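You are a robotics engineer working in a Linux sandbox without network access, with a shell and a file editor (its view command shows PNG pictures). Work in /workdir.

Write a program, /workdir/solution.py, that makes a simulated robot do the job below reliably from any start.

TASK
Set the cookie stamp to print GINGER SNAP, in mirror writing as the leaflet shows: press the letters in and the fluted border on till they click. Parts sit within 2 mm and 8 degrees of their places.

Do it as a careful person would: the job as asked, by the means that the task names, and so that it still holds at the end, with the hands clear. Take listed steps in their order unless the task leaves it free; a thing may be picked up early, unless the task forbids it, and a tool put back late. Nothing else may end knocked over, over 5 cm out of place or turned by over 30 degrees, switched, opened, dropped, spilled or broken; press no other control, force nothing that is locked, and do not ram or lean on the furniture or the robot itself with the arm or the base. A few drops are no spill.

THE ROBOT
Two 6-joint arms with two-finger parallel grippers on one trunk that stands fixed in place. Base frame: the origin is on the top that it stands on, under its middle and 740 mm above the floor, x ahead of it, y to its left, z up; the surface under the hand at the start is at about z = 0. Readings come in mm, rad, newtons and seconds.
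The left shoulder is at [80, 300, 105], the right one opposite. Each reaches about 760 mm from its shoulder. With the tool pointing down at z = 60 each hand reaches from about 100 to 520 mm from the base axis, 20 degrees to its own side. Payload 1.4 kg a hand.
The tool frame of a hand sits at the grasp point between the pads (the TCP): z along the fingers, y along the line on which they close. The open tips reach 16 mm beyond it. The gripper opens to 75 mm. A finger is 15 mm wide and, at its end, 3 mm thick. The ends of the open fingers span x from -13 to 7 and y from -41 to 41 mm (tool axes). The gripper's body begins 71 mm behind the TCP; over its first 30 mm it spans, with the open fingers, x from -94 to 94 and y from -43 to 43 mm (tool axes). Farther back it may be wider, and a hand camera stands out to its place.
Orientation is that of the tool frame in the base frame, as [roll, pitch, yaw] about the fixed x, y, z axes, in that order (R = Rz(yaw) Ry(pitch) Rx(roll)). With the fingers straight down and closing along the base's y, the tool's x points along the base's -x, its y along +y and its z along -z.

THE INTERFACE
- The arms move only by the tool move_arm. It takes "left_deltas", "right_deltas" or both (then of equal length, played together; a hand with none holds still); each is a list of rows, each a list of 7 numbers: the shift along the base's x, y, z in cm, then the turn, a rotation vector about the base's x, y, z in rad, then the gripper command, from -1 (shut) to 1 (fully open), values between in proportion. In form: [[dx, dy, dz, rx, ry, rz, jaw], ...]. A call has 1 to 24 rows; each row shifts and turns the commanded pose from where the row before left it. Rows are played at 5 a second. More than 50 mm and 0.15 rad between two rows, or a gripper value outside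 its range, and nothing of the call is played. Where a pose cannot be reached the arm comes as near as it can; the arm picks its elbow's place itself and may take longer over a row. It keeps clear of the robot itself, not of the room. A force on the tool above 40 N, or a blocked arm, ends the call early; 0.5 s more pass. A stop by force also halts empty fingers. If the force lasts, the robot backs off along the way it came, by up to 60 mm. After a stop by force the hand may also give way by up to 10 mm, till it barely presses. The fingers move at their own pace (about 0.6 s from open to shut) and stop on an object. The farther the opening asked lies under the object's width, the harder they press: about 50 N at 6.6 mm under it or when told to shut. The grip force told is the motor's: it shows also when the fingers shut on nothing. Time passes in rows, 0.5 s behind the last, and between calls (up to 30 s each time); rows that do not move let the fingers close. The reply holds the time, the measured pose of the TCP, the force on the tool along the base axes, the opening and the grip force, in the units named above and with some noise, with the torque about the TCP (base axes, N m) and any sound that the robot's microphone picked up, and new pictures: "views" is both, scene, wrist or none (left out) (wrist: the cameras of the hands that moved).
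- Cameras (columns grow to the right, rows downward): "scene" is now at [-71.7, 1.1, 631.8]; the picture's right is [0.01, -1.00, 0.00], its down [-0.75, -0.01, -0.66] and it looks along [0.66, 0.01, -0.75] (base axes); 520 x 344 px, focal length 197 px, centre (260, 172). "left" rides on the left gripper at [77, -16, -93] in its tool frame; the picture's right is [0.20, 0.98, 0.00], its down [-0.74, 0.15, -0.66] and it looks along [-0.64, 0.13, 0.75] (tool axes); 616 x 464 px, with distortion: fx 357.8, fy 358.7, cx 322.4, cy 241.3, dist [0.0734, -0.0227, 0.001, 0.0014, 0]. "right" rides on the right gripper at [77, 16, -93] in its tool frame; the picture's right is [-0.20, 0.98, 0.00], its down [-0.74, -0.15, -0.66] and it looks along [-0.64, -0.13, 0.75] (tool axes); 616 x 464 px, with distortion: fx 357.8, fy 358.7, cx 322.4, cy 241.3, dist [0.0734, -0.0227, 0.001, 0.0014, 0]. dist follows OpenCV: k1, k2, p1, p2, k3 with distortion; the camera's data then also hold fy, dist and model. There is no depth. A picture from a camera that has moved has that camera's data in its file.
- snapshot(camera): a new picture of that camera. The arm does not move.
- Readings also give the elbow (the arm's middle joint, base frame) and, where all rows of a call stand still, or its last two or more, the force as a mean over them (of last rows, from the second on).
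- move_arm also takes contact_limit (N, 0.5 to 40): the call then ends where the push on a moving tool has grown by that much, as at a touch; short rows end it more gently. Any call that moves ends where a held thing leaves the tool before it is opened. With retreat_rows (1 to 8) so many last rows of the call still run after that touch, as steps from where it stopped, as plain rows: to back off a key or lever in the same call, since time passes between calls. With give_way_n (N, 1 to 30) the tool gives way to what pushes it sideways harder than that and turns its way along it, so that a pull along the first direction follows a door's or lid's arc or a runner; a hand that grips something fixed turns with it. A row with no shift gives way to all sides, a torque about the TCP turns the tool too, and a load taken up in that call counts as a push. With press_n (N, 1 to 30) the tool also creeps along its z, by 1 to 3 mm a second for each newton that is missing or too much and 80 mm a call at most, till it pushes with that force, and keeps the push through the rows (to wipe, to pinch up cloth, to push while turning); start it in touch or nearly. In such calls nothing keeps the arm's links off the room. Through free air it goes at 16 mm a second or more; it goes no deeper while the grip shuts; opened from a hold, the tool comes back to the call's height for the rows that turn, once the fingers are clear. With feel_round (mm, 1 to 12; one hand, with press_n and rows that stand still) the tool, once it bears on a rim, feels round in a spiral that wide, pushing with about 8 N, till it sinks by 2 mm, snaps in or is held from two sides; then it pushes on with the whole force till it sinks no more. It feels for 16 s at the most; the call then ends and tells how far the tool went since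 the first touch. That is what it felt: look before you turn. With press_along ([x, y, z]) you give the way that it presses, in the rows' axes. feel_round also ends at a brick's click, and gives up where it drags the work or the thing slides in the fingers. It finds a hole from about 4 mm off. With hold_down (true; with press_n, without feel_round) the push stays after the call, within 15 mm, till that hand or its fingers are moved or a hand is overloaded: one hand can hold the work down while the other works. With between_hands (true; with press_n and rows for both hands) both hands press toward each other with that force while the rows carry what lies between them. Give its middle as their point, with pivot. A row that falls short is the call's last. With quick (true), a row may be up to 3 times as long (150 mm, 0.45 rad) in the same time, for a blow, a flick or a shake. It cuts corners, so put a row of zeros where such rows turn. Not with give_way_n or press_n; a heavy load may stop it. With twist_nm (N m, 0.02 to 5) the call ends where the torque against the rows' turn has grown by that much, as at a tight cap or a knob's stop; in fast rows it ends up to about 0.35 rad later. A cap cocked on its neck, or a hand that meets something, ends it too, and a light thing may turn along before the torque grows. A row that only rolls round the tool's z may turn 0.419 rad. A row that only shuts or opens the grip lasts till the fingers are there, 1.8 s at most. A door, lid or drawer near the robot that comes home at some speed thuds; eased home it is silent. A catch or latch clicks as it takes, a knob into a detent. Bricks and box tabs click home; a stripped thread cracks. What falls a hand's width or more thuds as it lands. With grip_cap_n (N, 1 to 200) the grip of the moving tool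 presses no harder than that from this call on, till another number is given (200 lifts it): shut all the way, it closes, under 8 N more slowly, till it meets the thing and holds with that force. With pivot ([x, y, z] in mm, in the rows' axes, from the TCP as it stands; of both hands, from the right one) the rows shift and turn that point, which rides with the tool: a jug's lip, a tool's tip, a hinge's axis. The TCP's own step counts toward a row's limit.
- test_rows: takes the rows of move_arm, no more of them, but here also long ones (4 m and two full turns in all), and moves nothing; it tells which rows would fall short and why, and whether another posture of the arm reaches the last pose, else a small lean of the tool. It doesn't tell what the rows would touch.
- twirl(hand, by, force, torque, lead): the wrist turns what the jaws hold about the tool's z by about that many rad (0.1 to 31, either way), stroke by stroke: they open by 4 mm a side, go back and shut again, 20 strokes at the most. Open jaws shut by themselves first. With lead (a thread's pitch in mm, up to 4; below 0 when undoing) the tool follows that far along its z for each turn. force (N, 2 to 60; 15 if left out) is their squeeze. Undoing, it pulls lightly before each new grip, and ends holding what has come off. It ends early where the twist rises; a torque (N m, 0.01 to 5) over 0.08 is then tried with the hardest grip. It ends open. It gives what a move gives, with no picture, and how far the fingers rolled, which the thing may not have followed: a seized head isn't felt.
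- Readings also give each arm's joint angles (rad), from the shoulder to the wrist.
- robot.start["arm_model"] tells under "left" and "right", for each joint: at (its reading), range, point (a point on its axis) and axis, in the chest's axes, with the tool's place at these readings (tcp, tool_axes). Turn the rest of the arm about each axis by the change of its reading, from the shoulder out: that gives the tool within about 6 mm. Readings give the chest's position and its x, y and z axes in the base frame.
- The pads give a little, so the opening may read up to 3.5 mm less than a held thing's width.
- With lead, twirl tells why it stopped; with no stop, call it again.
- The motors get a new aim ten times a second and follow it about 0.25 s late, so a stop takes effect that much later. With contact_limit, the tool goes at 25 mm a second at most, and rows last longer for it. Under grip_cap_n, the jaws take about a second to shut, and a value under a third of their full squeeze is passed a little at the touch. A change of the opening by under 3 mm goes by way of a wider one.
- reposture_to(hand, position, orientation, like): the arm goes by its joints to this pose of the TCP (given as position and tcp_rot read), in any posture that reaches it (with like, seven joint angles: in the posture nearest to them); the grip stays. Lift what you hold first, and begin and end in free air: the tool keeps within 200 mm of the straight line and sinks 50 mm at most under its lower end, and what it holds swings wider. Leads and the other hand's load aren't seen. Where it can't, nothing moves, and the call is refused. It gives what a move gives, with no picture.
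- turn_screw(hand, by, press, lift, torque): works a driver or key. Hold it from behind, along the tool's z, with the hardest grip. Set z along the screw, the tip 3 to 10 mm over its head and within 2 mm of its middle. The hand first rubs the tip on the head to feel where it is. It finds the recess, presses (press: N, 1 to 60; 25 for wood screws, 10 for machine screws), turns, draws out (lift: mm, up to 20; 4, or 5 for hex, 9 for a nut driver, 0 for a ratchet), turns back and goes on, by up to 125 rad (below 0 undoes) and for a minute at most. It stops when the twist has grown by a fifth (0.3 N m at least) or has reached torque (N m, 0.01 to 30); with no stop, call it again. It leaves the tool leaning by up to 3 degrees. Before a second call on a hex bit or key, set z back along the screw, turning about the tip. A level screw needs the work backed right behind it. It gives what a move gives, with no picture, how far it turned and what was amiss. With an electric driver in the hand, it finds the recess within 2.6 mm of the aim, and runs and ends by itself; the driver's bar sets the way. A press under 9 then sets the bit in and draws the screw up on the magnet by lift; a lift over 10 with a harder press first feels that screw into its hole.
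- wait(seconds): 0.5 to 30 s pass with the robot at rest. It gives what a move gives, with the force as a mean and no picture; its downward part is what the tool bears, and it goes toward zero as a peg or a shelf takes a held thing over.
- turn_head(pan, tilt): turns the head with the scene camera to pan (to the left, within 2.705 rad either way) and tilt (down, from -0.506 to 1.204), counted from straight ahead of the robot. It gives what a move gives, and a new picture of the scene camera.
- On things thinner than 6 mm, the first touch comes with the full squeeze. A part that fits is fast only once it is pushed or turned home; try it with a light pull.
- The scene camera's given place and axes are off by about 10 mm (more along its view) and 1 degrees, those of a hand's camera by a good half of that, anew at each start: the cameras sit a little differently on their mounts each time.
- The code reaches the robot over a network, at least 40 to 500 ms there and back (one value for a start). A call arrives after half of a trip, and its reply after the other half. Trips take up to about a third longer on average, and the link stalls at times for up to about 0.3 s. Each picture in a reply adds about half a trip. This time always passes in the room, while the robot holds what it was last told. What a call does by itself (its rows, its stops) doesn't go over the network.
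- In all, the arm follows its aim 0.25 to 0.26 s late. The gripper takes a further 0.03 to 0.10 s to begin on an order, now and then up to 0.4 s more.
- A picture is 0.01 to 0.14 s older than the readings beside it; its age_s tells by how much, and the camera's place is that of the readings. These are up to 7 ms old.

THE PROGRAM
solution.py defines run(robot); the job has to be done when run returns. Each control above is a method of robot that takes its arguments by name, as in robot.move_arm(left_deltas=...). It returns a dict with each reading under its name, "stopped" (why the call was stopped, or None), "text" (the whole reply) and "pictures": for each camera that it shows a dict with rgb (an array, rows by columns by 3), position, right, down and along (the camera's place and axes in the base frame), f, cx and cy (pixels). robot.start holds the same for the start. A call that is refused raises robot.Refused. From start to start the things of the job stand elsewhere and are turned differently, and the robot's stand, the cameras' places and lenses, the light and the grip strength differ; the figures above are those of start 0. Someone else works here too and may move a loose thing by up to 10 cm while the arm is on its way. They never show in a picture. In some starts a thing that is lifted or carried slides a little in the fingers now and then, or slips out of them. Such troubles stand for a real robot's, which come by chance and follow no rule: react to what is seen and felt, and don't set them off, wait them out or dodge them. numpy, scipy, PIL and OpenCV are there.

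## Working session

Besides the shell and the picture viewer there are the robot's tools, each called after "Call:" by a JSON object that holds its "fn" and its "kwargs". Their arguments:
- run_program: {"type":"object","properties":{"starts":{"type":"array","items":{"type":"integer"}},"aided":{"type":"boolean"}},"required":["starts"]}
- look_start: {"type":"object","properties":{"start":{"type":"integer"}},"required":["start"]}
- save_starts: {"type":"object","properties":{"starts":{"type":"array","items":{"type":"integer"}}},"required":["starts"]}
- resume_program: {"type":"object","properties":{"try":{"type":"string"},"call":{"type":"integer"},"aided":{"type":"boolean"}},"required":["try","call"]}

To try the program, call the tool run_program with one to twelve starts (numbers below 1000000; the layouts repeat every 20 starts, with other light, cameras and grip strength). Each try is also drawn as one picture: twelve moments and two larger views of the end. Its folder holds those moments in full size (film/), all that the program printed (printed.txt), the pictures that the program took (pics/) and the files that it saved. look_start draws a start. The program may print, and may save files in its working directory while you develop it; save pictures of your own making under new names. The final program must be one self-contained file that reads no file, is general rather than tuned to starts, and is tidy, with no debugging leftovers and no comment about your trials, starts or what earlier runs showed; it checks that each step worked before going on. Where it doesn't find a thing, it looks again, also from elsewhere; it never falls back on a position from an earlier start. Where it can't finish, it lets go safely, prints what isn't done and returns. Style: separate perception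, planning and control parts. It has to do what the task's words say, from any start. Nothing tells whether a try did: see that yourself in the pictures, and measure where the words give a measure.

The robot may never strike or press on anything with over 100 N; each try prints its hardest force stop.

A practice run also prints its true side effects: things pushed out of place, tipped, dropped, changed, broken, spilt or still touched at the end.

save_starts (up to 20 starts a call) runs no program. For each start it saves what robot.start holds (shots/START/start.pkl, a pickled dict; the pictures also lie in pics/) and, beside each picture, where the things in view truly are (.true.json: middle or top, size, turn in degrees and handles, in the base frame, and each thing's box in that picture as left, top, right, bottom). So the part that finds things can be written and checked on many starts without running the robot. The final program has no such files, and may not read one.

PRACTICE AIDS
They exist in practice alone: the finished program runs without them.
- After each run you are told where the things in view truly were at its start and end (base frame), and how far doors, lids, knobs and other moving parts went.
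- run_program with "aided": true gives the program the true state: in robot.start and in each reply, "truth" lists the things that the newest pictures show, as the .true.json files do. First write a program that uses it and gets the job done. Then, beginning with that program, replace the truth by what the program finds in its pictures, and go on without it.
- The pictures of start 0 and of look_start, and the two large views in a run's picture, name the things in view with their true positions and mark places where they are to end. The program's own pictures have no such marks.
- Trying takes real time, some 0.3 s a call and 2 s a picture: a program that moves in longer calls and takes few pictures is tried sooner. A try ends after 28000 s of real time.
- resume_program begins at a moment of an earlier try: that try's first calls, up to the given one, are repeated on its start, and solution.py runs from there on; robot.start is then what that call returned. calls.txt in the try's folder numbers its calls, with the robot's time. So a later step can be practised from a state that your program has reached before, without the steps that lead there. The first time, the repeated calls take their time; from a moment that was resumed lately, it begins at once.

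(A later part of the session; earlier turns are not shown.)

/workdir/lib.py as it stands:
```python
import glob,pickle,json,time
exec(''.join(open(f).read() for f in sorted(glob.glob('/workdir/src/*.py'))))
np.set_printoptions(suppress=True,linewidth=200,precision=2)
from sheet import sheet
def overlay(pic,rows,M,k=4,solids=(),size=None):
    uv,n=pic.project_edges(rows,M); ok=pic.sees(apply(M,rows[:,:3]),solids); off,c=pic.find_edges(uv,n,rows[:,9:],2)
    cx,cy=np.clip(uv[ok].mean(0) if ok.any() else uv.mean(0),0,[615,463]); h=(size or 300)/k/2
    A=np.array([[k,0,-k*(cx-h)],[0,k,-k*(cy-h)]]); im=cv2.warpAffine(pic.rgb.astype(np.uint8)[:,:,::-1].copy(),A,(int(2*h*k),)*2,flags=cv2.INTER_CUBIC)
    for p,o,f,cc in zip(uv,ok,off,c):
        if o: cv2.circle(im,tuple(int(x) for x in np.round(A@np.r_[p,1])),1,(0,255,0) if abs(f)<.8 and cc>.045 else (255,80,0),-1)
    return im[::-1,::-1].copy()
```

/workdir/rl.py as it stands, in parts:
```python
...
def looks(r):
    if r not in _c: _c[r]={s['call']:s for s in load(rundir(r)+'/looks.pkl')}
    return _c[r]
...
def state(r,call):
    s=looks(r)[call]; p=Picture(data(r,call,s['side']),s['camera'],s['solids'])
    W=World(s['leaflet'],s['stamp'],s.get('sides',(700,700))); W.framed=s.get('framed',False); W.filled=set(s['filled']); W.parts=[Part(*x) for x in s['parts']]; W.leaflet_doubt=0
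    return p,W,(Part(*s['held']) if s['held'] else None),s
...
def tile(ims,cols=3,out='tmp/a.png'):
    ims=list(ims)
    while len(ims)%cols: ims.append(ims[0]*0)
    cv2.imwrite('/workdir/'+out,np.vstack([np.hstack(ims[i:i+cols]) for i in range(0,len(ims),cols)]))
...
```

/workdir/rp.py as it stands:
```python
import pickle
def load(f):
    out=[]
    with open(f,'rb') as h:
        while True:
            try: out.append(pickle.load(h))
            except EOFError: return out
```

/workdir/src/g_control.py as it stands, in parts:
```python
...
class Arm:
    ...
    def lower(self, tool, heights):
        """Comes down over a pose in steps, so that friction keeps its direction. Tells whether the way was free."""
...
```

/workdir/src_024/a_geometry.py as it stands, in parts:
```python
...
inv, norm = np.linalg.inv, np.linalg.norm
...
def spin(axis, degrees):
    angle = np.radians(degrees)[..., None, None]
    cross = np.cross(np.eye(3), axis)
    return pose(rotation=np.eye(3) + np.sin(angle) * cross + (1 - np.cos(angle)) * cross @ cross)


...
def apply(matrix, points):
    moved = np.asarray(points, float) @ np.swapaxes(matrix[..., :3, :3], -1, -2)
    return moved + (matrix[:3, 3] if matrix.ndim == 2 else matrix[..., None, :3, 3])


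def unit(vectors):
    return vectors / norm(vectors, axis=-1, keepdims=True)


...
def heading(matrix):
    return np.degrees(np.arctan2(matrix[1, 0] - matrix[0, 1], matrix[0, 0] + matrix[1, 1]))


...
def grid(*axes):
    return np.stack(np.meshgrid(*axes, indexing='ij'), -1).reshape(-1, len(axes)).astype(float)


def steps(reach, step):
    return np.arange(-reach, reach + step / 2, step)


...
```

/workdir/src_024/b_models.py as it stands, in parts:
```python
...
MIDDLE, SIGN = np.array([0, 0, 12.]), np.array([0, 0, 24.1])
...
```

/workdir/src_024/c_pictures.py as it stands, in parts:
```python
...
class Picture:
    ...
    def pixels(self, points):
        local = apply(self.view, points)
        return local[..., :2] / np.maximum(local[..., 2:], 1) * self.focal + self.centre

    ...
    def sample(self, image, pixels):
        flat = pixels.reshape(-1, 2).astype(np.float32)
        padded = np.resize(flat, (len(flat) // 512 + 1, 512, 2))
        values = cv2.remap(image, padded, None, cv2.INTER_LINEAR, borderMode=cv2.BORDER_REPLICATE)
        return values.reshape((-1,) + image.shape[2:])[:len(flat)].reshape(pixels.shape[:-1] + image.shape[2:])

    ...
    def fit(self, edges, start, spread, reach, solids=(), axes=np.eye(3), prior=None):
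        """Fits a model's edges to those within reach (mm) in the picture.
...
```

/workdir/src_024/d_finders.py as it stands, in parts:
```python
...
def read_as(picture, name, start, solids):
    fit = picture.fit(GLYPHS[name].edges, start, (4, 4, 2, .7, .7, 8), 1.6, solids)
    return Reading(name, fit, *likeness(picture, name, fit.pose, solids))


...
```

View /workdir/tmp/a.png

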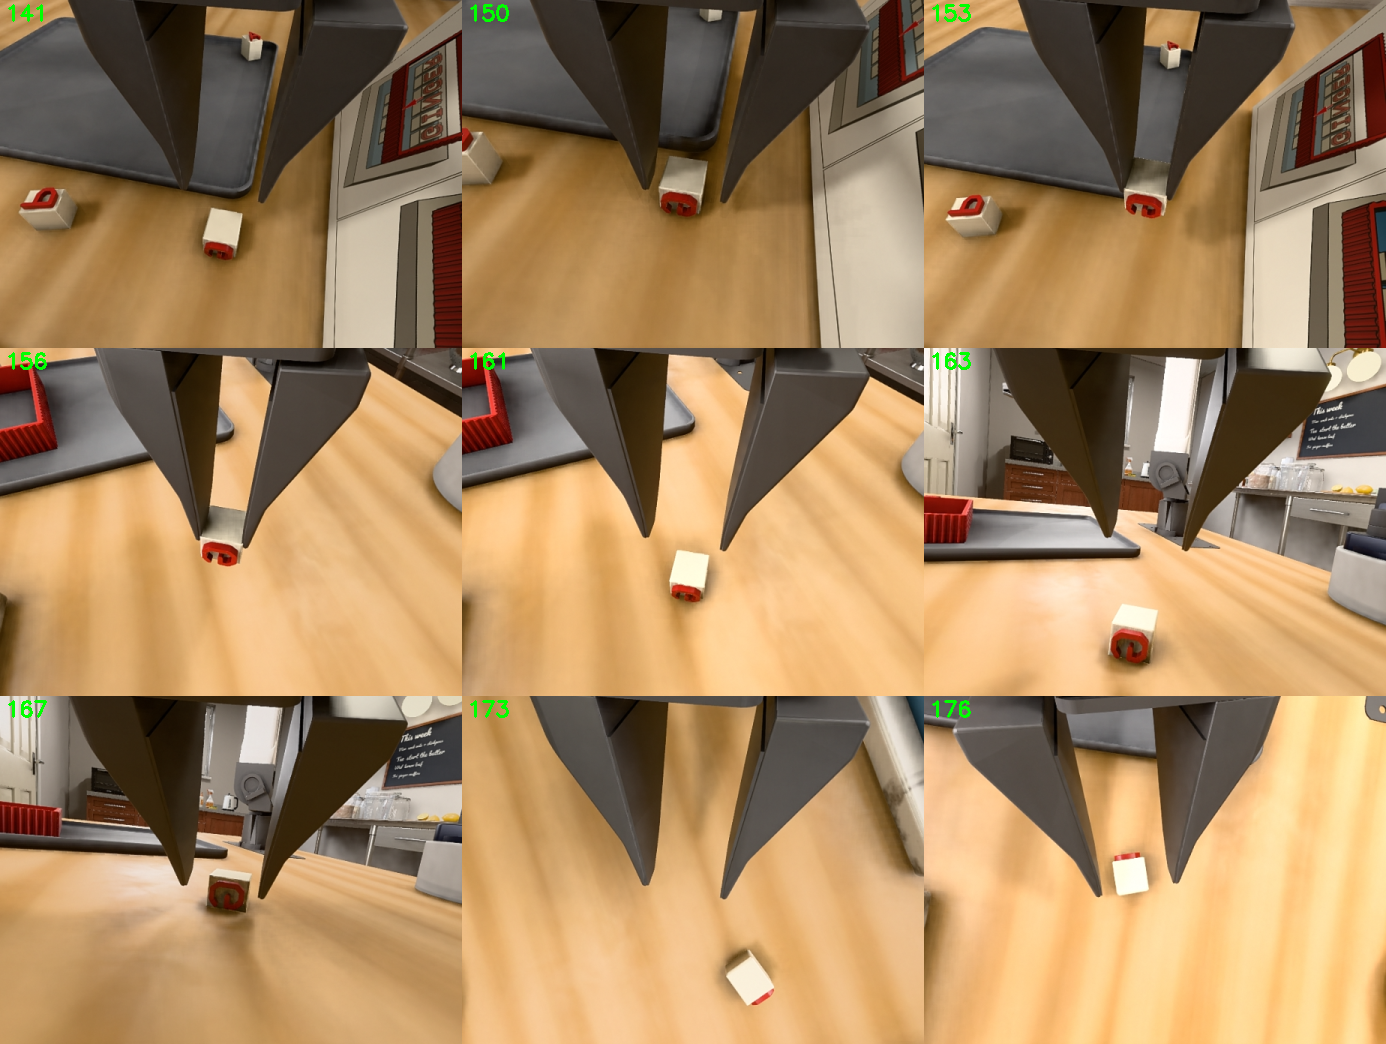

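Call:
{"fn": "run_program", "kwargs": {"starts": [220,223,207,208,202,209,210,211,214,218,236,235], "aided": false}}

```text
start 220: the program ran to its end; ended at 707 s after 490 calls; force stops 0; side effects: none; picture: runs/026_start220/film.png
truly, at the start (base frame, mm): cookie stamp block middle [395.0, 90.0, 17.0], turned -90.0 degrees; letter g block middle [367.0, 236.0, 13.0], turned -83.0 degrees; letter i block middle [318.0, -293.0, 17.0], turned 42.0 degrees; letter n block middle [482.0, 233.0, 13.0], turned -96.0 degrees; letter g block middle [512.0, -5.0, 13.0], turned 21.0 degrees; letter e block middle [307.0, 190.0, 13.0], turned 29.0 degrees; letter r block middle [325.0, -142.0, 17.0], turned -141.0 degrees; letter s block middle [462.0, 373.0, 17.0], turned 142.0 degrees; letter n block middle [217.0, -187.0, 17.0], turned 14.0 degrees; letter a block middle [516.0, 43.0, 13.0], turned 37.0 degrees; letter p block middle [539.0, 348.0, 13.0], turned -19.0 degrees; fluted border middle [400.0, -175.0, 18.0], turned -77.0 degrees; letter pan middle [365.0, 385.0, 6.0], turned -90.0 degrees; border pan middle [337.0, -190.0, 6.0], turned -81.0 degrees; cookie stamp leaflet middle [658.0, 173.0, 133.0], turned -89.0 degrees
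truly, at the end (base frame, mm): cookie stamp block middle [395.0, 90.0, 17.0], turned -90.0 degrees; letter g block middle [414.0, 40.0, 37.0], turned -90.0 degrees; letter i block middle [414.0, 60.0, 37.0], turned 90.0 degrees; letter n block middle [414.0, 80.0, 37.0], turned -90.0 degrees; letter g block middle [414.0, 100.0, 37.0], turned -90.0 degrees; letter e block middle [414.0, 120.0, 37.0], turned -91.0 degrees; letter r block middle [414.0, 140.0, 37.0], turned -91.0 degrees; letter s block middle [376.0, 60.0, 37.0], turned 91.0 degrees; letter n block middle [376.0, 80.0, 37.0], turned 89.0 degrees; letter a block middle [376.0, 100.0, 37.0], turned -90.0 degrees; letter p block middle [376.0, 120.0, 37.0], turned -89.0 degrees; fluted border middle [395.0, 90.0, 36.0], turned -90.0 degrees; letter pan middle [365.0, 385.0, 6.0], turned -90.0 degrees; border pan middle [337.0, -190.0, 6.0], turned -81.0 degrees
The stamp is set to GINGER SNAP.
clicked 11 troubles 1 calls 490 clock 707.0 cpu 149

start 223: the program ran to its end; ended at 1005 s after 740 calls; force stops 0; side effects: none; picture: runs/026_start223/film.png
truly, at the start (base frame, mm): cookie stamp block middle [425.0, 51.0, 17.0], turned -91.0 degrees; letter g block middle [499.0, 214.0, 8.0], turned -86.0 degrees; letter i block middle [322.0, -226.0, 17.0], turned -83.0 degrees; letter n block middle [423.0, 438.0, 17.0], turned 42.0 degrees; letter g block middle [264.0, -232.0, 17.0], turned 142.0 degrees; letter e block middle [408.0, 385.0, 17.0], turned 71.0 degrees; letter r block middle [543.0, -142.0, 13.0], turned 11.0 degrees; letter s block middle [216.0, 185.0, 13.0], turned 12.0 degrees; letter n block middle [422.0, -335.0, 17.0], turned 90.0 degrees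; letter a block middle [477.0, 454.0, 17.0], turned 37.0 degrees; letter p block middle [391.0, 203.0, 13.0], turned -73.0 degrees; fluted border middle [401.0, -241.0, 18.0], turned -82.0 degrees; letter pan middle [360.0, 362.0, 6.0], turned -89.0 degrees; border pan middle [337.0, -251.0, 6.0], turned -86.0 degrees; cookie stamp leaflet middle [654.0, 165.0, 133.0], turned -94.0 degrees
truly, at the end (base frame, mm): cookie stamp block middle [425.0, 50.0, 17.0], turned -91.0 degrees; letter g block middle [444.0, 60.0, 37.0], turned -91.0 degrees; letter i block middle [443.0, 20.0, 37.0], turned -91.0 degrees; letter n block middle [444.0, 40.0, 37.0], turned -90.0 degrees; letter g block middle [443.0, 0.0, 37.0], turned -91.0 degrees; letter e block middle [444.0, 80.0, 37.0], turned -91.0 degrees; letter r block middle [444.0, 100.0, 37.0], turned -91.0 degrees; letter s block middle [405.0, 21.0, 37.0], turned -90.0 degrees; letter n block middle [406.0, 41.0, 37.0], turned 89.0 degrees; letter a block middle [406.0, 61.0, 37.0], turned -90.0 degrees; letter p block middle [406.0, 81.0, 37.0], turned -90.0 degrees; fluted border middle [425.0, 50.0, 36.0], turned -91.0 degrees; letter pan middle [360.0, 362.0, 6.0], turned -89.0 degrees; border pan middle [337.0, -251.0, 6.0], turned -86.0 degrees
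The stamp is set to GINGER SNAP.
clicked 11 troubles 1 calls 740 clock 1004.8 cpu 197

start 207: the program ran to its end; ended at 908 s after 636 calls; force stops 0; side effects: none; picture: runs/026_start207/film.png
truly, at the start (base frame, mm): cookie stamp block middle [345.0, 40.0, 17.0], turned -90.0 degrees; letter g block middle [337.0, 395.0, 17.0], turned 174.0 degrees; letter n block middle [395.0, 375.0, 17.0], turned 139.0 degrees; letter g block middle [446.0, -124.0, 13.0], turned 29.0 degrees; letter e block middle [207.0, 98.0, 13.0], turned 29.0 degrees; letter r block middle [225.0, -190.0, 17.0], turned 44.0 degrees; letter s block middle [331.0, 350.0, 17.0], turned -8.0 degrees; letter n block middle [474.0, 53.0, 13.0], turned 52.0 degrees; letter a block middle [405.0, 425.0, 17.0], turned -59.0 degrees; letter p block middle [432.0, 79.0, 13.0], turned 26.0 degrees; fluted border middle [363.0, -254.0, 18.0], turned 9.0 degrees; border pan middle [329.0, -295.0, 6.0], turned -95.0 degrees; letter pan middle [293.0, 324.0, 6.0], turned -92.0 degrees; cookie stamp leaflet middle [607.0, 20.0, 133.0], turned -89.0 degrees
truly, at the end (base frame, mm): cookie stamp block middle [345.0, 40.0, 17.0], turned -90.0 degrees; letter g block middle [364.0, -10.0, 37.0], turned -90.0 degrees; letter i block middle [364.0, 10.0, 37.0], turned -90.0 degrees; letter n block middle [364.0, 30.0, 37.0], turned 91.0 degrees; letter g block middle [364.0, 50.0, 37.0], turned -90.0 degrees; letter e block middle [364.0, 70.0, 37.0], turned -91.0 degrees; letter r block middle [364.0, 90.0, 37.0], turned -90.0 degrees; letter s block middle [326.0, 10.0, 37.0], turned -90.0 degrees; letter n block middle [326.0, 30.0, 37.0], turned -90.0 degrees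; letter a block middle [326.0, 50.0, 37.0], turned -90.0 degrees; letter p block middle [326.0, 70.0, 37.0], turned -90.0 degrees; fluted border middle [345.0, 40.0, 36.0], turned -90.0 degrees; letter pan middle [293.0, 324.0, 6.0], turned -92.0 degrees; border pan middle [333.0, -289.0, 6.0], turned -95.0 degrees
truly, parts that move: second window handle turns from 0 (shut) to 90 (open) degrees: 0 at the start, 0 to 0 on the way, 0 at the end
The stamp is set to GINGER SNAP.
clicked 11 troubles 1 calls 636 clock 908.1 cpu 175

start 208: the program ran to its end; ended at 932 s after 596 calls; force stops 0; side effects: none; picture: runs/026_start208/film.png
truly, at the start (base frame, mm): cookie stamp block middle [371.0, -1.0, 17.0], turned -87.0 degrees; letter g block middle [375.0, 292.0, 17.0], turned -15.0 degrees; letter i block middle [417.0, -113.0, 13.0], turned -114.0 degrees; letter n block middle [395.0, 155.0, 13.0], turned -124.0 degrees; letter g block middle [163.0, -311.0, 17.0], turned -97.0 degrees; letter e block middle [485.0, 162.0, 13.0], turned -145.0 degrees; letter s block middle [389.0, 359.0, 17.0], turned -54.0 degrees; letter n block middle [466.0, -42.0, 13.0], turned -99.0 degrees; letter a block middle [408.0, 401.0, 17.0], turned 27.0 degrees; letter p block middle [284.0, 110.0, 13.0], turned 139.0 degrees; fluted border middle [319.0, -290.0, 18.0], turned 99.0 degrees; letter pan middle [315.0, 305.0, 6.0], turned -90.0 degrees; border pan middle [298.0, -327.0, 6.0], turned -96.0 degrees; cookie stamp leaflet middle [619.0, 18.0, 133.0], turned -91.0 degrees
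truly, at the end (base frame, mm): cookie stamp block middle [371.0, -1.0, 17.0], turned -87.0 degrees; letter g block middle [393.0, -50.0, 37.0], turned -88.0 degrees; letter i block middle [392.0, -30.0, 37.0], turned -87.0 degrees; letter n block middle [391.0, -10.0, 37.0], turned -87.0 degrees; letter g block middle [390.0, 10.0, 37.0], turned -87.0 degrees; letter e block middle [389.0, 30.0, 37.0], turned -88.0 degrees; letter r block middle [388.0, 50.0, 37.0], turned -88.0 degrees; letter s block middle [354.0, -32.0, 37.0], turned -87.0 degrees; letter n block middle [353.0, -12.0, 37.0], turned -88.0 degrees; letter a block middle [352.0, 8.0, 37.0], turned -88.0 degrees; letter p block middle [351.0, 28.0, 37.0], turned -88.0 degrees; fluted border middle [371.0, -1.0, 36.0], turned 92.0 degrees; border pan middle [298.0, -326.0, 6.0], turned -96.0 degrees; letter pan middle [315.0, 305.0, 6.0], turned -90.0 degrees
The stamp is set to GINGER SNAP.
clicked 11 troubles 0 calls 596 clock 931.9 cpu 157

start 202: the program ran to its end; ended at 759 s after 619 calls; force stops 0; side effects: none; picture: runs/026_start202/film.png
truly, at the start (base frame, mm): cookie stamp block middle [345.0, 90.0, 17.0], turned -90.0 degrees; letter g block middle [427.0, 404.0, 17.0], turned 139.0 degrees; letter i block middle [187.0, -253.0, 17.0], turned -102.0 degrees; letter n block middle [319.0, 227.0, 13.0], turned -76.0 degrees; letter g block middle [241.0, -161.0, 17.0], turned -46.0 degrees; letter e block middle [430.0, 147.0, 13.0], turned -84.0 degrees; letter r block middle [381.0, -44.0, 13.0], turned 79.0 degrees; letter s block middle [179.0, 121.0, 13.0], turned 89.0 degrees; letter n block middle [118.0, -92.0, 13.0], turned -95.0 degrees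; letter a block middle [339.0, 291.0, 17.0], turned 47.0 degrees; letter p block middle [433.0, 30.0, 13.0], turned -179.0 degrees; fluted border middle [380.0, -200.0, 18.0], turned -86.0 degrees; border pan middle [315.0, -205.0, 6.0], turned -90.0 degrees; letter pan middle [300.0, 391.0, 6.0], turned -90.0 degrees; cookie stamp leaflet middle [587.0, 110.0, 133.0], turned -91.0 degrees
truly, at the end (base frame, mm): cookie stamp block middle [345.0, 90.0, 17.0], turned -90.0 degrees; letter g block middle [364.0, 100.0, 37.0], turned -90.0 degrees; letter i block middle [364.0, 60.0, 37.0], turned -90.0 degrees; letter n block middle [364.0, 80.0, 37.0], turned -89.0 degrees; letter g block middle [364.0, 40.0, 37.0], turned -89.0 degrees; letter e block middle [364.0, 120.0, 37.0], turned -91.0 degrees; letter r block middle [364.0, 140.0, 37.0], turned -90.0 degrees; letter s block middle [326.0, 60.0, 37.0], turned 91.0 degrees; letter n block middle [326.0, 80.0, 37.0], turned -90.0 degrees; letter a block middle [326.0, 100.0, 37.0], turned -90.0 degrees; letter p block middle [326.0, 120.0, 37.0], turned -90.0 degrees; fluted border middle [345.0, 90.0, 36.0], turned -90.0 degrees; letter pan middle [300.0, 391.0, 6.0], turned -90.0 degrees; border pan middle [315.0, -205.0, 6.0], turned -90.0 degrees
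The stamp is set to GINGER SNAP.
clicked 11 troubles 1 calls 619 clock 758.9 cpu 190

start 209: the program ran to its end; ended at 789 s after 589 calls; force stops 0; side effects: none; picture: runs/026_start209/film.png
truly, at the start (base frame, mm): cookie stamp block middle [345.0, -10.0, 17.0], turned -90.0 degrees; letter g block middle [389.0, 377.0, 17.0], turned 121.0 degrees; letter i block middle [487.0, -215.0, 13.0], turned 125.0 degrees; letter n block middle [250.0, 106.0, 13.0], turned -120.0 degrees; letter e block middle [376.0, 333.0, 17.0], turned -107.0 degrees; letter r block middle [248.0, -270.0, 17.0], turned 41.0 degrees; letter s block middle [448.0, 270.0, 17.0], turned -5.0 degrees; letter n block middle [95.0, -159.0, 13.0], turned 113.0 degrees; letter a block middle [462.0, -26.0, 13.0], turned -21.0 degrees; letter p block middle [485.0, 177.0, 13.0], turned -129.0 degrees; fluted border middle [367.0, -306.0, 18.0], turned -87.0 degrees; letter pan middle [315.0, 285.0, 6.0], turned -90.0 degrees; border pan middle [302.0, -310.0, 6.0], turned -91.0 degrees; cookie stamp leaflet middle [619.0, -25.0, 133.0], turned -89.0 degrees
truly, at the end (base frame, mm): cookie stamp block middle [345.0, -10.0, 17.0], turned -90.0 degrees; letter g block middle [364.0, 0.0, 37.0], turned -90.0 degrees; letter i block middle [364.0, -40.0, 37.0], turned -90.0 degrees; letter n block middle [364.0, -20.0, 37.0], turned -90.0 degrees; letter g block middle [364.0, -60.0, 37.0], turned -90.0 degrees; letter e block middle [364.0, 20.0, 37.0], turned -90.0 degrees; letter r block middle [364.0, 40.0, 37.0], turned -90.0 degrees; letter s block middle [326.0, -40.0, 37.0], turned -90.0 degrees; letter n block middle [326.0, -20.0, 37.0],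 turned 90.0 degrees; letter a block middle [326.0, 0.0, 37.0], turned -90.0 degrees; letter p block middle [326.0, 20.0, 37.0], turned -90.0 degrees; fluted border middle [345.0, -10.0, 36.0], turned -90.0 degrees; border pan middle [302.0, -310.0, 6.0], turned -91.0 degrees; letter pan middle [315.0, 285.0, 6.0], turned -90.0 degrees
The stamp is set to GINGER SNAP.
clicked 11 troubles 1 calls 589 clock 788.5 cpu 164

start 210: the program ran to its end; ended at 755 s after 535 calls; force stops 0; side effects: none; picture: runs/026_start210/film.png
truly, at the start (base frame, mm): cookie stamp block middle [345.0, 90.0, 17.0], turned -90.0 degrees; letter g block middle [459.0, 204.0, 13.0], turned 88.0 degrees; letter i block middle [345.0, -58.0, 13.0], turned -67.0 degrees; letter n block middle [339.0, 383.0, 17.0], turned 44.0 degrees; letter g block middle [138.0, -118.0, 13.0], turned -170.0 degrees; letter e block middle [452.0, 432.0, 17.0], turned -42.0 degrees; letter r block middle [480.0, 25.0, 13.0], turned -118.0 degrees; letter s block middle [435.0, 384.0, 17.0], turned 114.0 degrees; letter n block middle [383.0, -100.0, 17.0], turned -62.0 degrees; letter a block middle [395.0, 283.0, 17.0], turned 82.0 degrees; letter p block middle [255.0, 209.0, 13.0], turned -167.0 degrees; fluted border middle [380.0, -200.0, 18.0], turned -86.0 degrees; letter pan middle [317.0, 390.0, 6.0], turned -91.0 degrees; border pan middle [315.0, -205.0, 6.0], turned -90.0 degrees; cookie stamp leaflet middle [610.0, 87.0, 133.0], turned -89.0 degrees
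truly, at the end (base frame, mm): cookie stamp block middle [345.0, 90.0, 17.0], turned -90.0 degrees; letter g block middle [364.0, 40.0, 37.0], turned -90.0 degrees; letter i block middle [364.0, 60.0, 37.0], turned -90.0 degrees; letter n block middle [364.0, 80.0, 37.0], turned -89.0 degrees; letter g block middle [364.0, 100.0, 37.0], turned -89.0 degrees; letter e block middle [364.0, 120.0, 37.0], turned -90.0 degrees; letter r block middle [364.0, 140.0, 37.0], turned -90.0 degrees; letter s block middle [326.0, 60.0, 37.0], turned 90.0 degrees; letter n block middle [326.0, 80.0, 37.0], turned 90.0 degrees; letter a block middle [326.0, 100.0, 37.0], turned -90.0 degrees; letter p block middle [326.0, 120.0, 37.0], turned -90.0 degrees; fluted border middle [345.0, 90.0, 36.0], turned -90.0 degrees; letter pan middle [317.0, 390.0, 6.0], turned -91.0 degrees; border pan middle [315.0, -205.0, 6.0], turned -90.0 degrees
The stamp is set to GINGER SNAP.
clicked 11 troubles 0 calls 535 clock 755.3 cpu 143

start 211: the program ran to its end; ended at 887 s after 792 calls; force stops 0; side effects: none; picture: runs/026_start211/film.png
truly, at the start (base frame, mm): cookie stamp block middle [345.0, -110.0, 17.0], turned -90.0 degrees; letter g block middle [384.0, 39.0, 13.0], turned 91.0 degrees; letter i block middle [122.0, -447.0, 13.0], turned -119.0 degrees; letter n block middle [462.0, -12.0, 13.0], turned 72.0 degrees; letter e block middle [425.0, 211.0, 17.0], turned 66.0 degrees; letter r block middle [474.0, -90.0, 13.0], turned -66.0 degrees; letter s block middle [380.0, 204.0, 17.0], turned -89.0 degrees; letter n block middle [235.0, -356.0, 17.0], turned 158.0 degrees; letter a block middle [340.0, 124.0, 17.0], turned -157.0 degrees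; letter p block middle [150.0, 17.0, 13.0], turned -106.0 degrees; fluted border middle [376.0, -455.0, 18.0], turned -177.0 degrees; letter pan middle [318.0, 205.0, 6.0], turned -90.0 degrees; border pan middle [337.0, -414.0, 6.0], turned -87.0 degrees; cookie stamp leaflet middle [611.0, -113.0, 133.0], turned -89.0 degrees
truly, at the end (base frame, mm): cookie stamp block middle [345.0, -110.0, 17.0], turned -90.0 degrees; letter g block middle [364.0, -160.0, 37.0], turned -89.0 degrees; letter i block middle [364.0, -140.0, 37.0], turned -90.0 degrees; letter n block middle [364.0, -120.0, 37.0], turned 90.0 degrees; letter g block middle [364.0, -100.0, 37.0], turned -89.0 degrees; letter e block middle [364.0, -80.0, 37.0], turned -90.0 degrees; letter r block middle [364.0, -60.0, 37.0], turned -90.0 degrees; letter s block middle [326.0, -140.0, 37.0], turned -90.0 degrees; letter n block middle [326.0, -120.0, 37.0], turned -90.0 degrees; letter a block middle [326.0, -100.0, 37.0], turned -90.0 degrees; letter p block middle [326.0, -80.0, 37.0], turned -90.0 degrees; fluted border middle [345.0, -110.0, 36.0], turned -90.0 degrees; border pan middle [337.0, -414.0, 6.0], turned -87.0 degrees; letter pan middle [318.0, 205.0, 6.0], turned -90.0 degrees
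truly, parts that move: second window handle turns from 0 (shut) to 90 (open) degrees: 0 at the start, 0 to 0 on the way, 0 at the end
The stamp is set to GINGER SNAP.
clicked 11 troubles 0 calls 792 clock 886.8 cpu 198

start 214: the program ran to its end; ended at 886 s after 578 calls; force stops 0; side effects: none; picture: runs/026_start214/film.png
truly, at the start (base frame, mm): cookie stamp block middle [345.0, -10.0, 17.0], turned -90.0 degrees; letter g block middle [219.0, 58.0, 13.0], turned -175.0 degrees; letter i block middle [196.0, -296.0, 17.0], turned 114.0 degrees; letter n block middle [324.0, 386.0, 17.0], turned 124.0 degrees; letter g block middle [302.0, -262.0, 17.0], turned -4.0 degrees; letter e block middle [509.0, 271.0, 13.0], turned -62.0 degrees; letter r block middle [247.0, -365.0, 17.0], turned -54.0 degrees; letter s block middle [353.0, 114.0, 13.0], turned 64.0 degrees; letter n block middle [433.0, -133.0, 13.0], turned -125.0 degrees; letter a block middle [465.0, -23.0, 13.0], turned -169.0 degrees; letter p block middle [417.0, 225.0, 17.0], turned 100.0 degrees; fluted border middle [370.0, -286.0, 18.0], turned -83.0 degrees; border pan middle [305.0, -294.0, 6.0], turned -87.0 degrees; letter pan middle [304.0, 297.0, 6.0], turned -89.0 degrees; cookie stamp leaflet middle [593.0, -62.0, 133.0], turned -91.0 degrees
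truly, at the end (base frame, mm): cookie stamp block middle [345.0, -10.0, 17.0], turned -90.0 degrees; letter g block middle [364.0, -60.0, 37.0], turned -90.0 degrees; letter i block middle [364.0, -40.0, 37.0], turned -91.0 degrees; letter n block middle [364.0, -20.0, 37.0], turned -90.0 degrees; letter g block middle [364.0, 0.0, 37.0], turned -90.0 degrees; letter e block middle [364.0, 20.0, 37.0], turned -90.0 degrees; letter r block middle [364.0, 40.0, 37.0], turned -90.0 degrees; letter s block middle [326.0, -40.0, 37.0], turned -90.0 degrees; letter n block middle [326.0, -20.0, 37.0], turned -90.0 degrees; letter a block middle [326.0, 0.0, 37.0], turned -90.0 degrees; letter p block middle [326.0, 20.0, 37.0], turned -91.0 degrees; fluted border middle [345.0, -10.0, 36.0], turned -90.0 degrees; letter pan middle [304.0, 296.0, 6.0], turned -89.0 degrees; border pan middle [305.0, -294.0, 6.0], turned -87.0 degrees
The stamp is set to GINGER SNAP.
clicked 11 troubles 1 calls 578 clock 886.3 cpu 183

start 218: the program ran to its end; ended at 778 s after 492 calls; force stops 0; side effects: none; picture: runs/026_start218/film.png
truly, at the start (base frame, mm): cookie stamp block middle [395.0, -60.0, 17.0], turned -90.0 degrees; letter g block middle [429.0, 155.0, 17.0], turned 62.0 degrees; letter i block middle [260.0, -355.0, 17.0], turned -67.0 degrees; letter n block middle [539.0, 285.0, 13.0], turned -122.0 degrees; letter g block middle [482.0, -91.0, 13.0], turned -38.0 degrees; letter e block middle [476.0, 0.0, 13.0], turned 160.0 degrees; letter s block middle [477.0, 110.0, 13.0], turned -3.0 degrees; letter n block middle [236.0, -289.0, 17.0], turned 86.0 degrees; letter a block middle [242.0, 59.0, 13.0], turned -57.0 degrees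; letter p block middle [509.0, 169.0, 17.0], turned -71.0 degrees; fluted border middle [425.0, -382.0, 18.0], turned -111.0 degrees; letter pan middle [360.0, 238.0, 6.0], turned -80.0 degrees; border pan middle [363.0, -360.0, 6.0], turned -90.0 degrees; cookie stamp leaflet middle [662.0, -63.0, 133.0], turned -88.0 degrees
truly, at the end (base frame, mm): cookie stamp block middle [395.0, -60.0, 17.0], turned -90.0 degrees; letter g block middle [414.0, -50.0, 37.0], turned -89.0 degrees; letter i block middle [414.0, -90.0, 37.0], turned 89.0 degrees; letter n block middle [376.0, -70.0, 37.0], turned 91.0 degrees; letter g block middle [414.0, -110.0, 37.0], turned -90.0 degrees; letter e block middle [414.0, -30.0, 37.0], turned -90.0 degrees; letter r block middle [414.0, -10.0, 37.0], turned -90.0 degrees; letter s block middle [376.0, -90.0, 37.0], turned -90.0 degrees; letter n block middle [414.0, -70.0, 37.0], turned 90.0 degrees; letter a block middle [376.0, -50.0, 37.0], turned -91.0 degrees; letter p block middle [376.0, -30.0, 37.0], turned -90.0 degrees; fluted border middle [395.0, -60.0, 36.0], turned -90.0 degrees; border pan middle [363.0, -360.0, 6.0], turned -90.0 degrees; letter pan middle [361.0, 238.0, 6.0], turned -80.0 degrees
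The stamp is set to GINGER SNAP.
clicked 11 troubles 0 calls 492 clock 777.7 cpu 152

start 236: the program ran to its end; ended at 928 s after 576 calls; force stops 0; side effects: none; picture: runs/026_start236/film.png
truly, at the start (base frame, mm): cookie stamp block middle [395.0, -160.0, 17.0], turned -90.0 degrees; letter g block middle [534.0, 172.0, 8.0], turned -176.0 degrees; letter n block middle [400.0, 239.0, 17.0], turned -69.0 degrees; letter g block middle [235.0, -513.0, 17.0], turned -53.0 degrees; letter e block middle [390.0, 56.0, 17.0], turned 160.0 degrees; letter r block middle [220.0, -244.0, 13.0], turned 100.0 degrees; letter s block middle [392.0, 134.0, 17.0], turned 6.0 degrees; letter n block middle [161.0, -534.0, 13.0], turned -143.0 degrees; letter a block middle [467.0, 246.0, 17.0], turned -41.0 degrees; letter p block middle [244.0, -119.0, 13.0], turned 103.0 degrees; fluted border middle [432.0, -472.0, 18.0], turned -90.0 degrees; letter pan middle [355.0, 135.0, 6.0], turned -85.0 degrees; border pan middle [367.0, -473.0, 6.0], turned -94.0 degrees; cookie stamp leaflet middle [656.0, -239.0, 133.0], turned -94.0 degrees
truly, at the end (base frame, mm): cookie stamp block middle [395.0, -160.0, 17.0], turned -90.0 degrees; letter g block middle [414.0, -150.0, 37.0], turned -89.0 degrees; letter i block middle [414.0, -190.0, 37.0], turned 90.0 degrees; letter n block middle [376.0, -170.0, 37.0], turned -90.0 degrees; letter g block middle [414.0, -210.0, 37.0], turned -90.0 degrees; letter e block middle [414.0, -130.0, 37.0], turned -90.0 degrees; letter r block middle [414.0, -110.0, 37.0], turned -91.0 degrees; letter s block middle [376.0, -190.0, 37.0], turned 90.0 degrees; letter n block middle [414.0, -170.0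, 37.0], turned 90.0 degrees; letter a block middle [376.0, -150.0, 37.0], turned -89.0 degrees; letter p block middle [376.0, -130.0, 37.0], turned -90.0 degrees; fluted border middle [395.0, -160.0, 36.0], turned -90.0 degrees; border pan middle [367.0, -473.0, 6.0], turned -94.0 degrees; letter pan middle [354.0, 131.0, 6.0], turned -84.0 degrees
The stamp is set to GINGER SNAP.
clicked 11 troubles 0 calls 576 clock 927.5 cpu 205

start 235: the program ran to its end; ended at 956 s after 662 calls; force stops 0; side effects: none; picture: runs/026_start235/film.png
truly, at the start (base frame, mm): cookie stamp block middle [395.0, 40.0, 17.0], turned -90.0 degrees; letter g block middle [482.0, 156.0, 13.0], turned -45.0 degrees; letter i block middle [555.0, -129.0, 14.0], turned 116.0 degrees; letter n block middle [395.0, 243.0, 17.0], turned -106.0 degrees; letter g block middle [322.0, -252.0, 17.0], turned 157.0 degrees; letter e block middle [379.0, 171.0, 13.0], turned 124.0 degrees; letter r block middle [470.0, -153.0, 17.0], turned -174.0 degrees; letter s block middle [444.0, 446.0, 17.0], turned 78.0 degrees; letter n block middle [391.0, -357.0, 17.0], turned 124.0 degrees; letter a block middle [453.0, 318.0, 17.0], turned 63.0 degrees; letter p block middle [475.0, 265.0, 17.0], turned 154.0 degrees; fluted border middle [442.0, -254.0, 18.0], turned -85.0 degrees; border pan middle [377.0, -260.0, 6.0], turned -89.0 degrees; letter pan middle [357.0, 342.0, 6.0], turned -90.0 degrees; cookie stamp leaflet middle [664.0, 28.0, 133.0], turned -90.0 degrees
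truly, at the end (base frame, mm): cookie stamp block middle [395.0, 40.0, 17.0], turned -90.0 degrees; letter g block middle [414.0, -10.0, 37.0], turned -90.0 degrees; letter i block middle [414.0, 10.0, 37.0], turned -89.0 degrees; letter n block middle [414.0, 30.0, 37.0], turned 90.0 degrees; letter g block middle [414.0, 50.0, 37.0], turned -90.0 degrees; letter e block middle [414.0, 70.0, 37.0], turned -90.0 degrees; letter r block middle [414.0, 90.0, 37.0], turned -90.0 degrees; letter s block middle [376.0, 10.0, 37.0], turned -89.0 degrees; letter n block middle [376.0, 30.0, 37.0], turned -90.0 degrees; letter a block middle [376.0, 50.0, 37.0], turned -89.0 degrees; letter p block middle [376.0, 70.0, 37.0], turned -90.0 degrees; fluted border middle [395.0, 40.0, 36.0], turned -90.0 degrees; letter pan middle [357.0, 342.0, 6.0], turned -90.0 degrees; border pan middle [377.0, -260.0, 6.0], turned -89.0 degrees
The stamp is set to GINGER SNAP.
clicked 11 troubles 1 calls 662 clock 956.3 cpu 184
```

```bash
cd /workdir; cp -r runs/026_* keep/; cp -r src src_026; for d in keep/026_*; do grep -E "TROUBLE|forget|unseat" $d/log.txt | cut -c1-100 | sed "s/^/${d: -3} /"; done
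cat > tmp/q.py <<'EOF'
from rl import *
acc={}; G=grid(steps(12,.1),steps(12,.1),[25.9]); n=241
for r in sorted(glob.glob('/workdir/keep/024_*')+glob.glob('/workdir/keep/019_*')):
    L=looks(r); cs=list(L)
    for c,c2 in zip(cs,cs[1:]):
        s=L[c]
        for name,m in L[c2]['parts']:
            if name not in 'SNI' or norm(m[:3,3]-s['camera'][:3,3])>190: continue
            eye=apply(inv(m),s['camera'][:3,3])
            if unit(eye-SIGN)[2]<.8: continue
            ts=[t for t in s['truth'] if t['name'].startswith('letter '+name.lower()+' ') and norm(np.array(t['centre'][:2])-m[:2,3])<25]
            if not ts: continue
            p=state(r,c)[0]; rd=read_as(p,name,m,[])
            if rd.fit.share<.85 or rd.in_view<.98: continue
            m=rd.fit.pose
            if abs((heading(m)-ts[0]['yaw']+180)%360-180)>90: m=m@spin(Z,180)
            acc.setdefault(name,[]).append(p.sample(p.red,p.pixels(apply(m,G))).reshape(n,n))
ims=[]
for name,a in acc.items():
    a=np.array(a); A=a.mean(0); d=A-A[::-1,::-1]; se=(a-a[:,::-1,::-1]).std(0)/np.sqrt(len(a))
    print(name,len(a),'max diff',np.abs(d).max(),'typ se',se.max())
    ims+=[cv2.cvtColor(np.uint8(np.clip(x,0,1)*255),cv2.COLOR_GRAY2BGR) for x in (A.T[::-1],A.T[:,::-1],.5+d.T[::-1])]
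tile(ims,3)
EOF
python tmp/q.py
```

```text
202  586   708      TROUBLE it does not go in
207  436   643      TROUBLE it does not go in
209  275   396        forget R(290.1,30.9,68.6 h-54 l2) -> None
209  275   396        TROUBLE it slipped out of the fingers
214  357   576      TROUBLE it does not go in
220  135   258        TROUBLE it lies otherwise than thought
223  575   827        forget border(388.4,-255.4,1.5 h8 l2) -> None
223  575   827        TROUBLE it is not where it was
235   87   205      TROUBLE it has moved
S 32 max diff 0.6679179 typ se 0.1636932177007941
N 28 max diff 0.30096292 typ se 0.17152749549457952
I 9 max diff 0.27051306 typ se 0.3012893001238505
```

View /workdir/tmp/a.png

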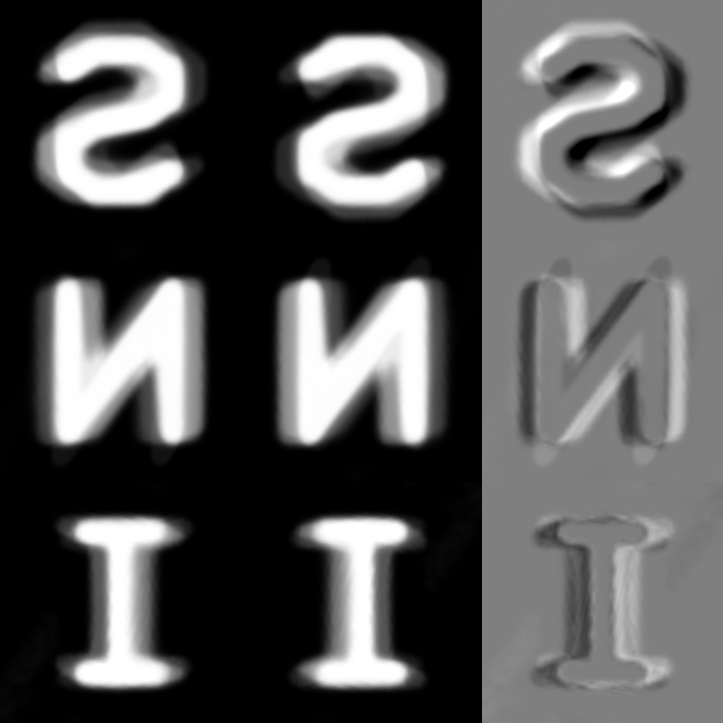

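```bash
cd /workdir; for d in keep/0*; do grep -E "left the tool" -B1 $d/log.txt | cut -c1-170 | sed "s/^/${d:5} /" | sed -E "s/the held thing left the tool; the commanded pose is now the/LEFT/"; done; for d in keep/026_*; do grep -E "does not go in" -B9 $d/log.txt | grep -vE "find_tipped" | cut -c1-200 | sed "s/^/${d: -3} /"; done
```

```text
019_start108  307   463      line_up [33 28] [23 19 15]
019_start108  308   466        ** move_arm ['LEFT '] ([384.2, 33.5, 101.6], [-0.5, -0.5, -0.3], 0.0) 
019_start127  333   634      line_up [33 28] [23 19 15]
019_start127  334   639        ** move_arm ['LEFT '] ([251.7, 42.1, 123.5], [1.4, -2.1, 0.6], 0.0) 
025_start203  221   403      SEE#221 nostamp S(205,190|1.0) | known SbRPNEA | held ?(169.9,0.2,56.0 h150 l20) True grip[ 10.5   0.2 -22.4  -0.4 -54.2   0.1] 0.8s
025_start203  222   406      ** move_arm ['LEFT '] ([175.8, 17.9, 46.8], [-0.2, -0.4, -0.1], 0.0) 
025_start204  415   577      line_up [33 28] [23 19 15]
025_start204  416   582        ** move_arm ['LEFT ', 'thud'] ([300.2, 100.8, 113.5], [-1.2, 0.7, -1.1], 0.0) 
026_start209  274   392      line_up [33 28] [23 19 15]
026_start209  275   396        ** move_arm ['LEFT '] ([296.9, 32.9, 100.9], [1.9, -1.4, 0.9], 0.0) 
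202  578   692        lower (33, 28) err [1.8 0.5 0.8] True
202  579   692        SEE#579 st(340.6,86.5,34.6 h-0 l0)  | known  | held border(344.2,86.4,50.0 h-1 l1) True grip[ 10.8 -67.8 -30.3   0.3 -10.    0.4] 0.5s
202  582   696        lower (23, 19, 15) err [1.  1.7 0.3] True
202  583   696        SEE#583 st(339.2,86.5,34.1 h-0 l0)  | known  | held border(341.9,87.2,38.4 h-0 l1) True grip[ 11.2 -67.7 -30.9   0.3  -9.5   0.5] 0.5s
202  584   698        lower [13.5] err [0.3 0.5 0.2] True
202  585   708      ** move_arm ['it sank and bears again, or is held from two sides; the comm'] ([327.9, 23.7, 58.6], [-0.9, 1.2, 3.2], 2.7) 3
202  585   708      push 3 -> None
202  586   708      SEE#586 st(340.7,85.6,33.6 h-0 l0)  | known  | held border(341.9,80.1,26.7 h-0 l6) True grip[ 11.9 -67.7 -31.5   0.6  -9.    0.9] 0.6s
202  586   708      offset  -> [5.58 12.36]
202  586   708      TROUBLE it does not go in
207  428   620        lower (33, 28) err [2.  1.1 0.5] True
207  429   620        SEE#429 st(342.1,41.4,35.1 h-0 l0) P(429,80|1.5) | known Pb | held A(323.6,51.5,53.6 h-90 l0) True grip[  2.6  -0.3 -28.5  -0.4  -5.8  -0.5] 0.7s
207  432   623        lower (23, 19, 15) err [0.7 0.  0.4] True
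207  433   623        SEE#433 st(342.2,41.0,34.8 h-0 l0) P(429,79|1.5) | known Pb | held A(321.9,52.2,39.8 h-91 l0) True grip[  2.4  -0.2 -28.4  -0.4  -5.5  -0.6] 0.6s
207  434   625        lower [13.5] err [1.3 1.1 0.3] True
207  435   643      ** move_arm [] ([323.9, 55.3, 61.7], [-1.4, -0.7, 4.6], 18.9) 3
207  435   643      push 3 -> None
207  436   643      SEE#436 st(342.2,44.2,34.2 h0 l0) P(429,83|1.5) | known Pb | held A(322.6,54.9,32.8 h-90 l2) True grip[  2.4  -0.3 -28.3  -0.3  -5.5  -0.5] 0.9s
207  436   643      offset  -> [0.90 8.89]
207  436   643      TROUBLE it does not go in
214  350   552        SEE#350 st(341.2,-15.8,34.5 h-1 l0) A(461,-31|1.5) | known bAP | held N(322.7,-24.1,52.4 h89 l1) True grip[  2.1   0.1 -29.6   0.  -11.7   0. ] 0.8s
214  353   556        lower (23, 19, 15) err [0.7 0.5 0.2] True
214  354   556        SEE#354 st(339.9,-14.9,33.6 h-1 l0) A(460,-30|1.5) | known bAP | held N(322.7,-24.5,38.6 h89 l1) True grip[  2.    0.1 -29.4  -0.1 -11.   -0. ] 0.8s
214  355   558        lower [13.5] err [1.1 0.3 0.2] True
214  356   576      ** move_arm ['pop'] ([329.1, -25.7, 63.6], [-0.7, 4.1, 3.8], 18.8) 3
214  356   576      hear pop -> None
214  356   576      push 3 -> None
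214  357   576      SEE#357 st(340.8,-19.5,33.9 h-1 l1) A(461,-34|1.5) | known bAP | held N(321.2,-29.2,33.1 h89 l5) True grip[  1.6   0.  -29.1  -0.2  -9.3  -0.1] 0.7s
214  357   576      offset  -> [0.46 9.92]
214  357   576      TROUBLE it does not go in
```

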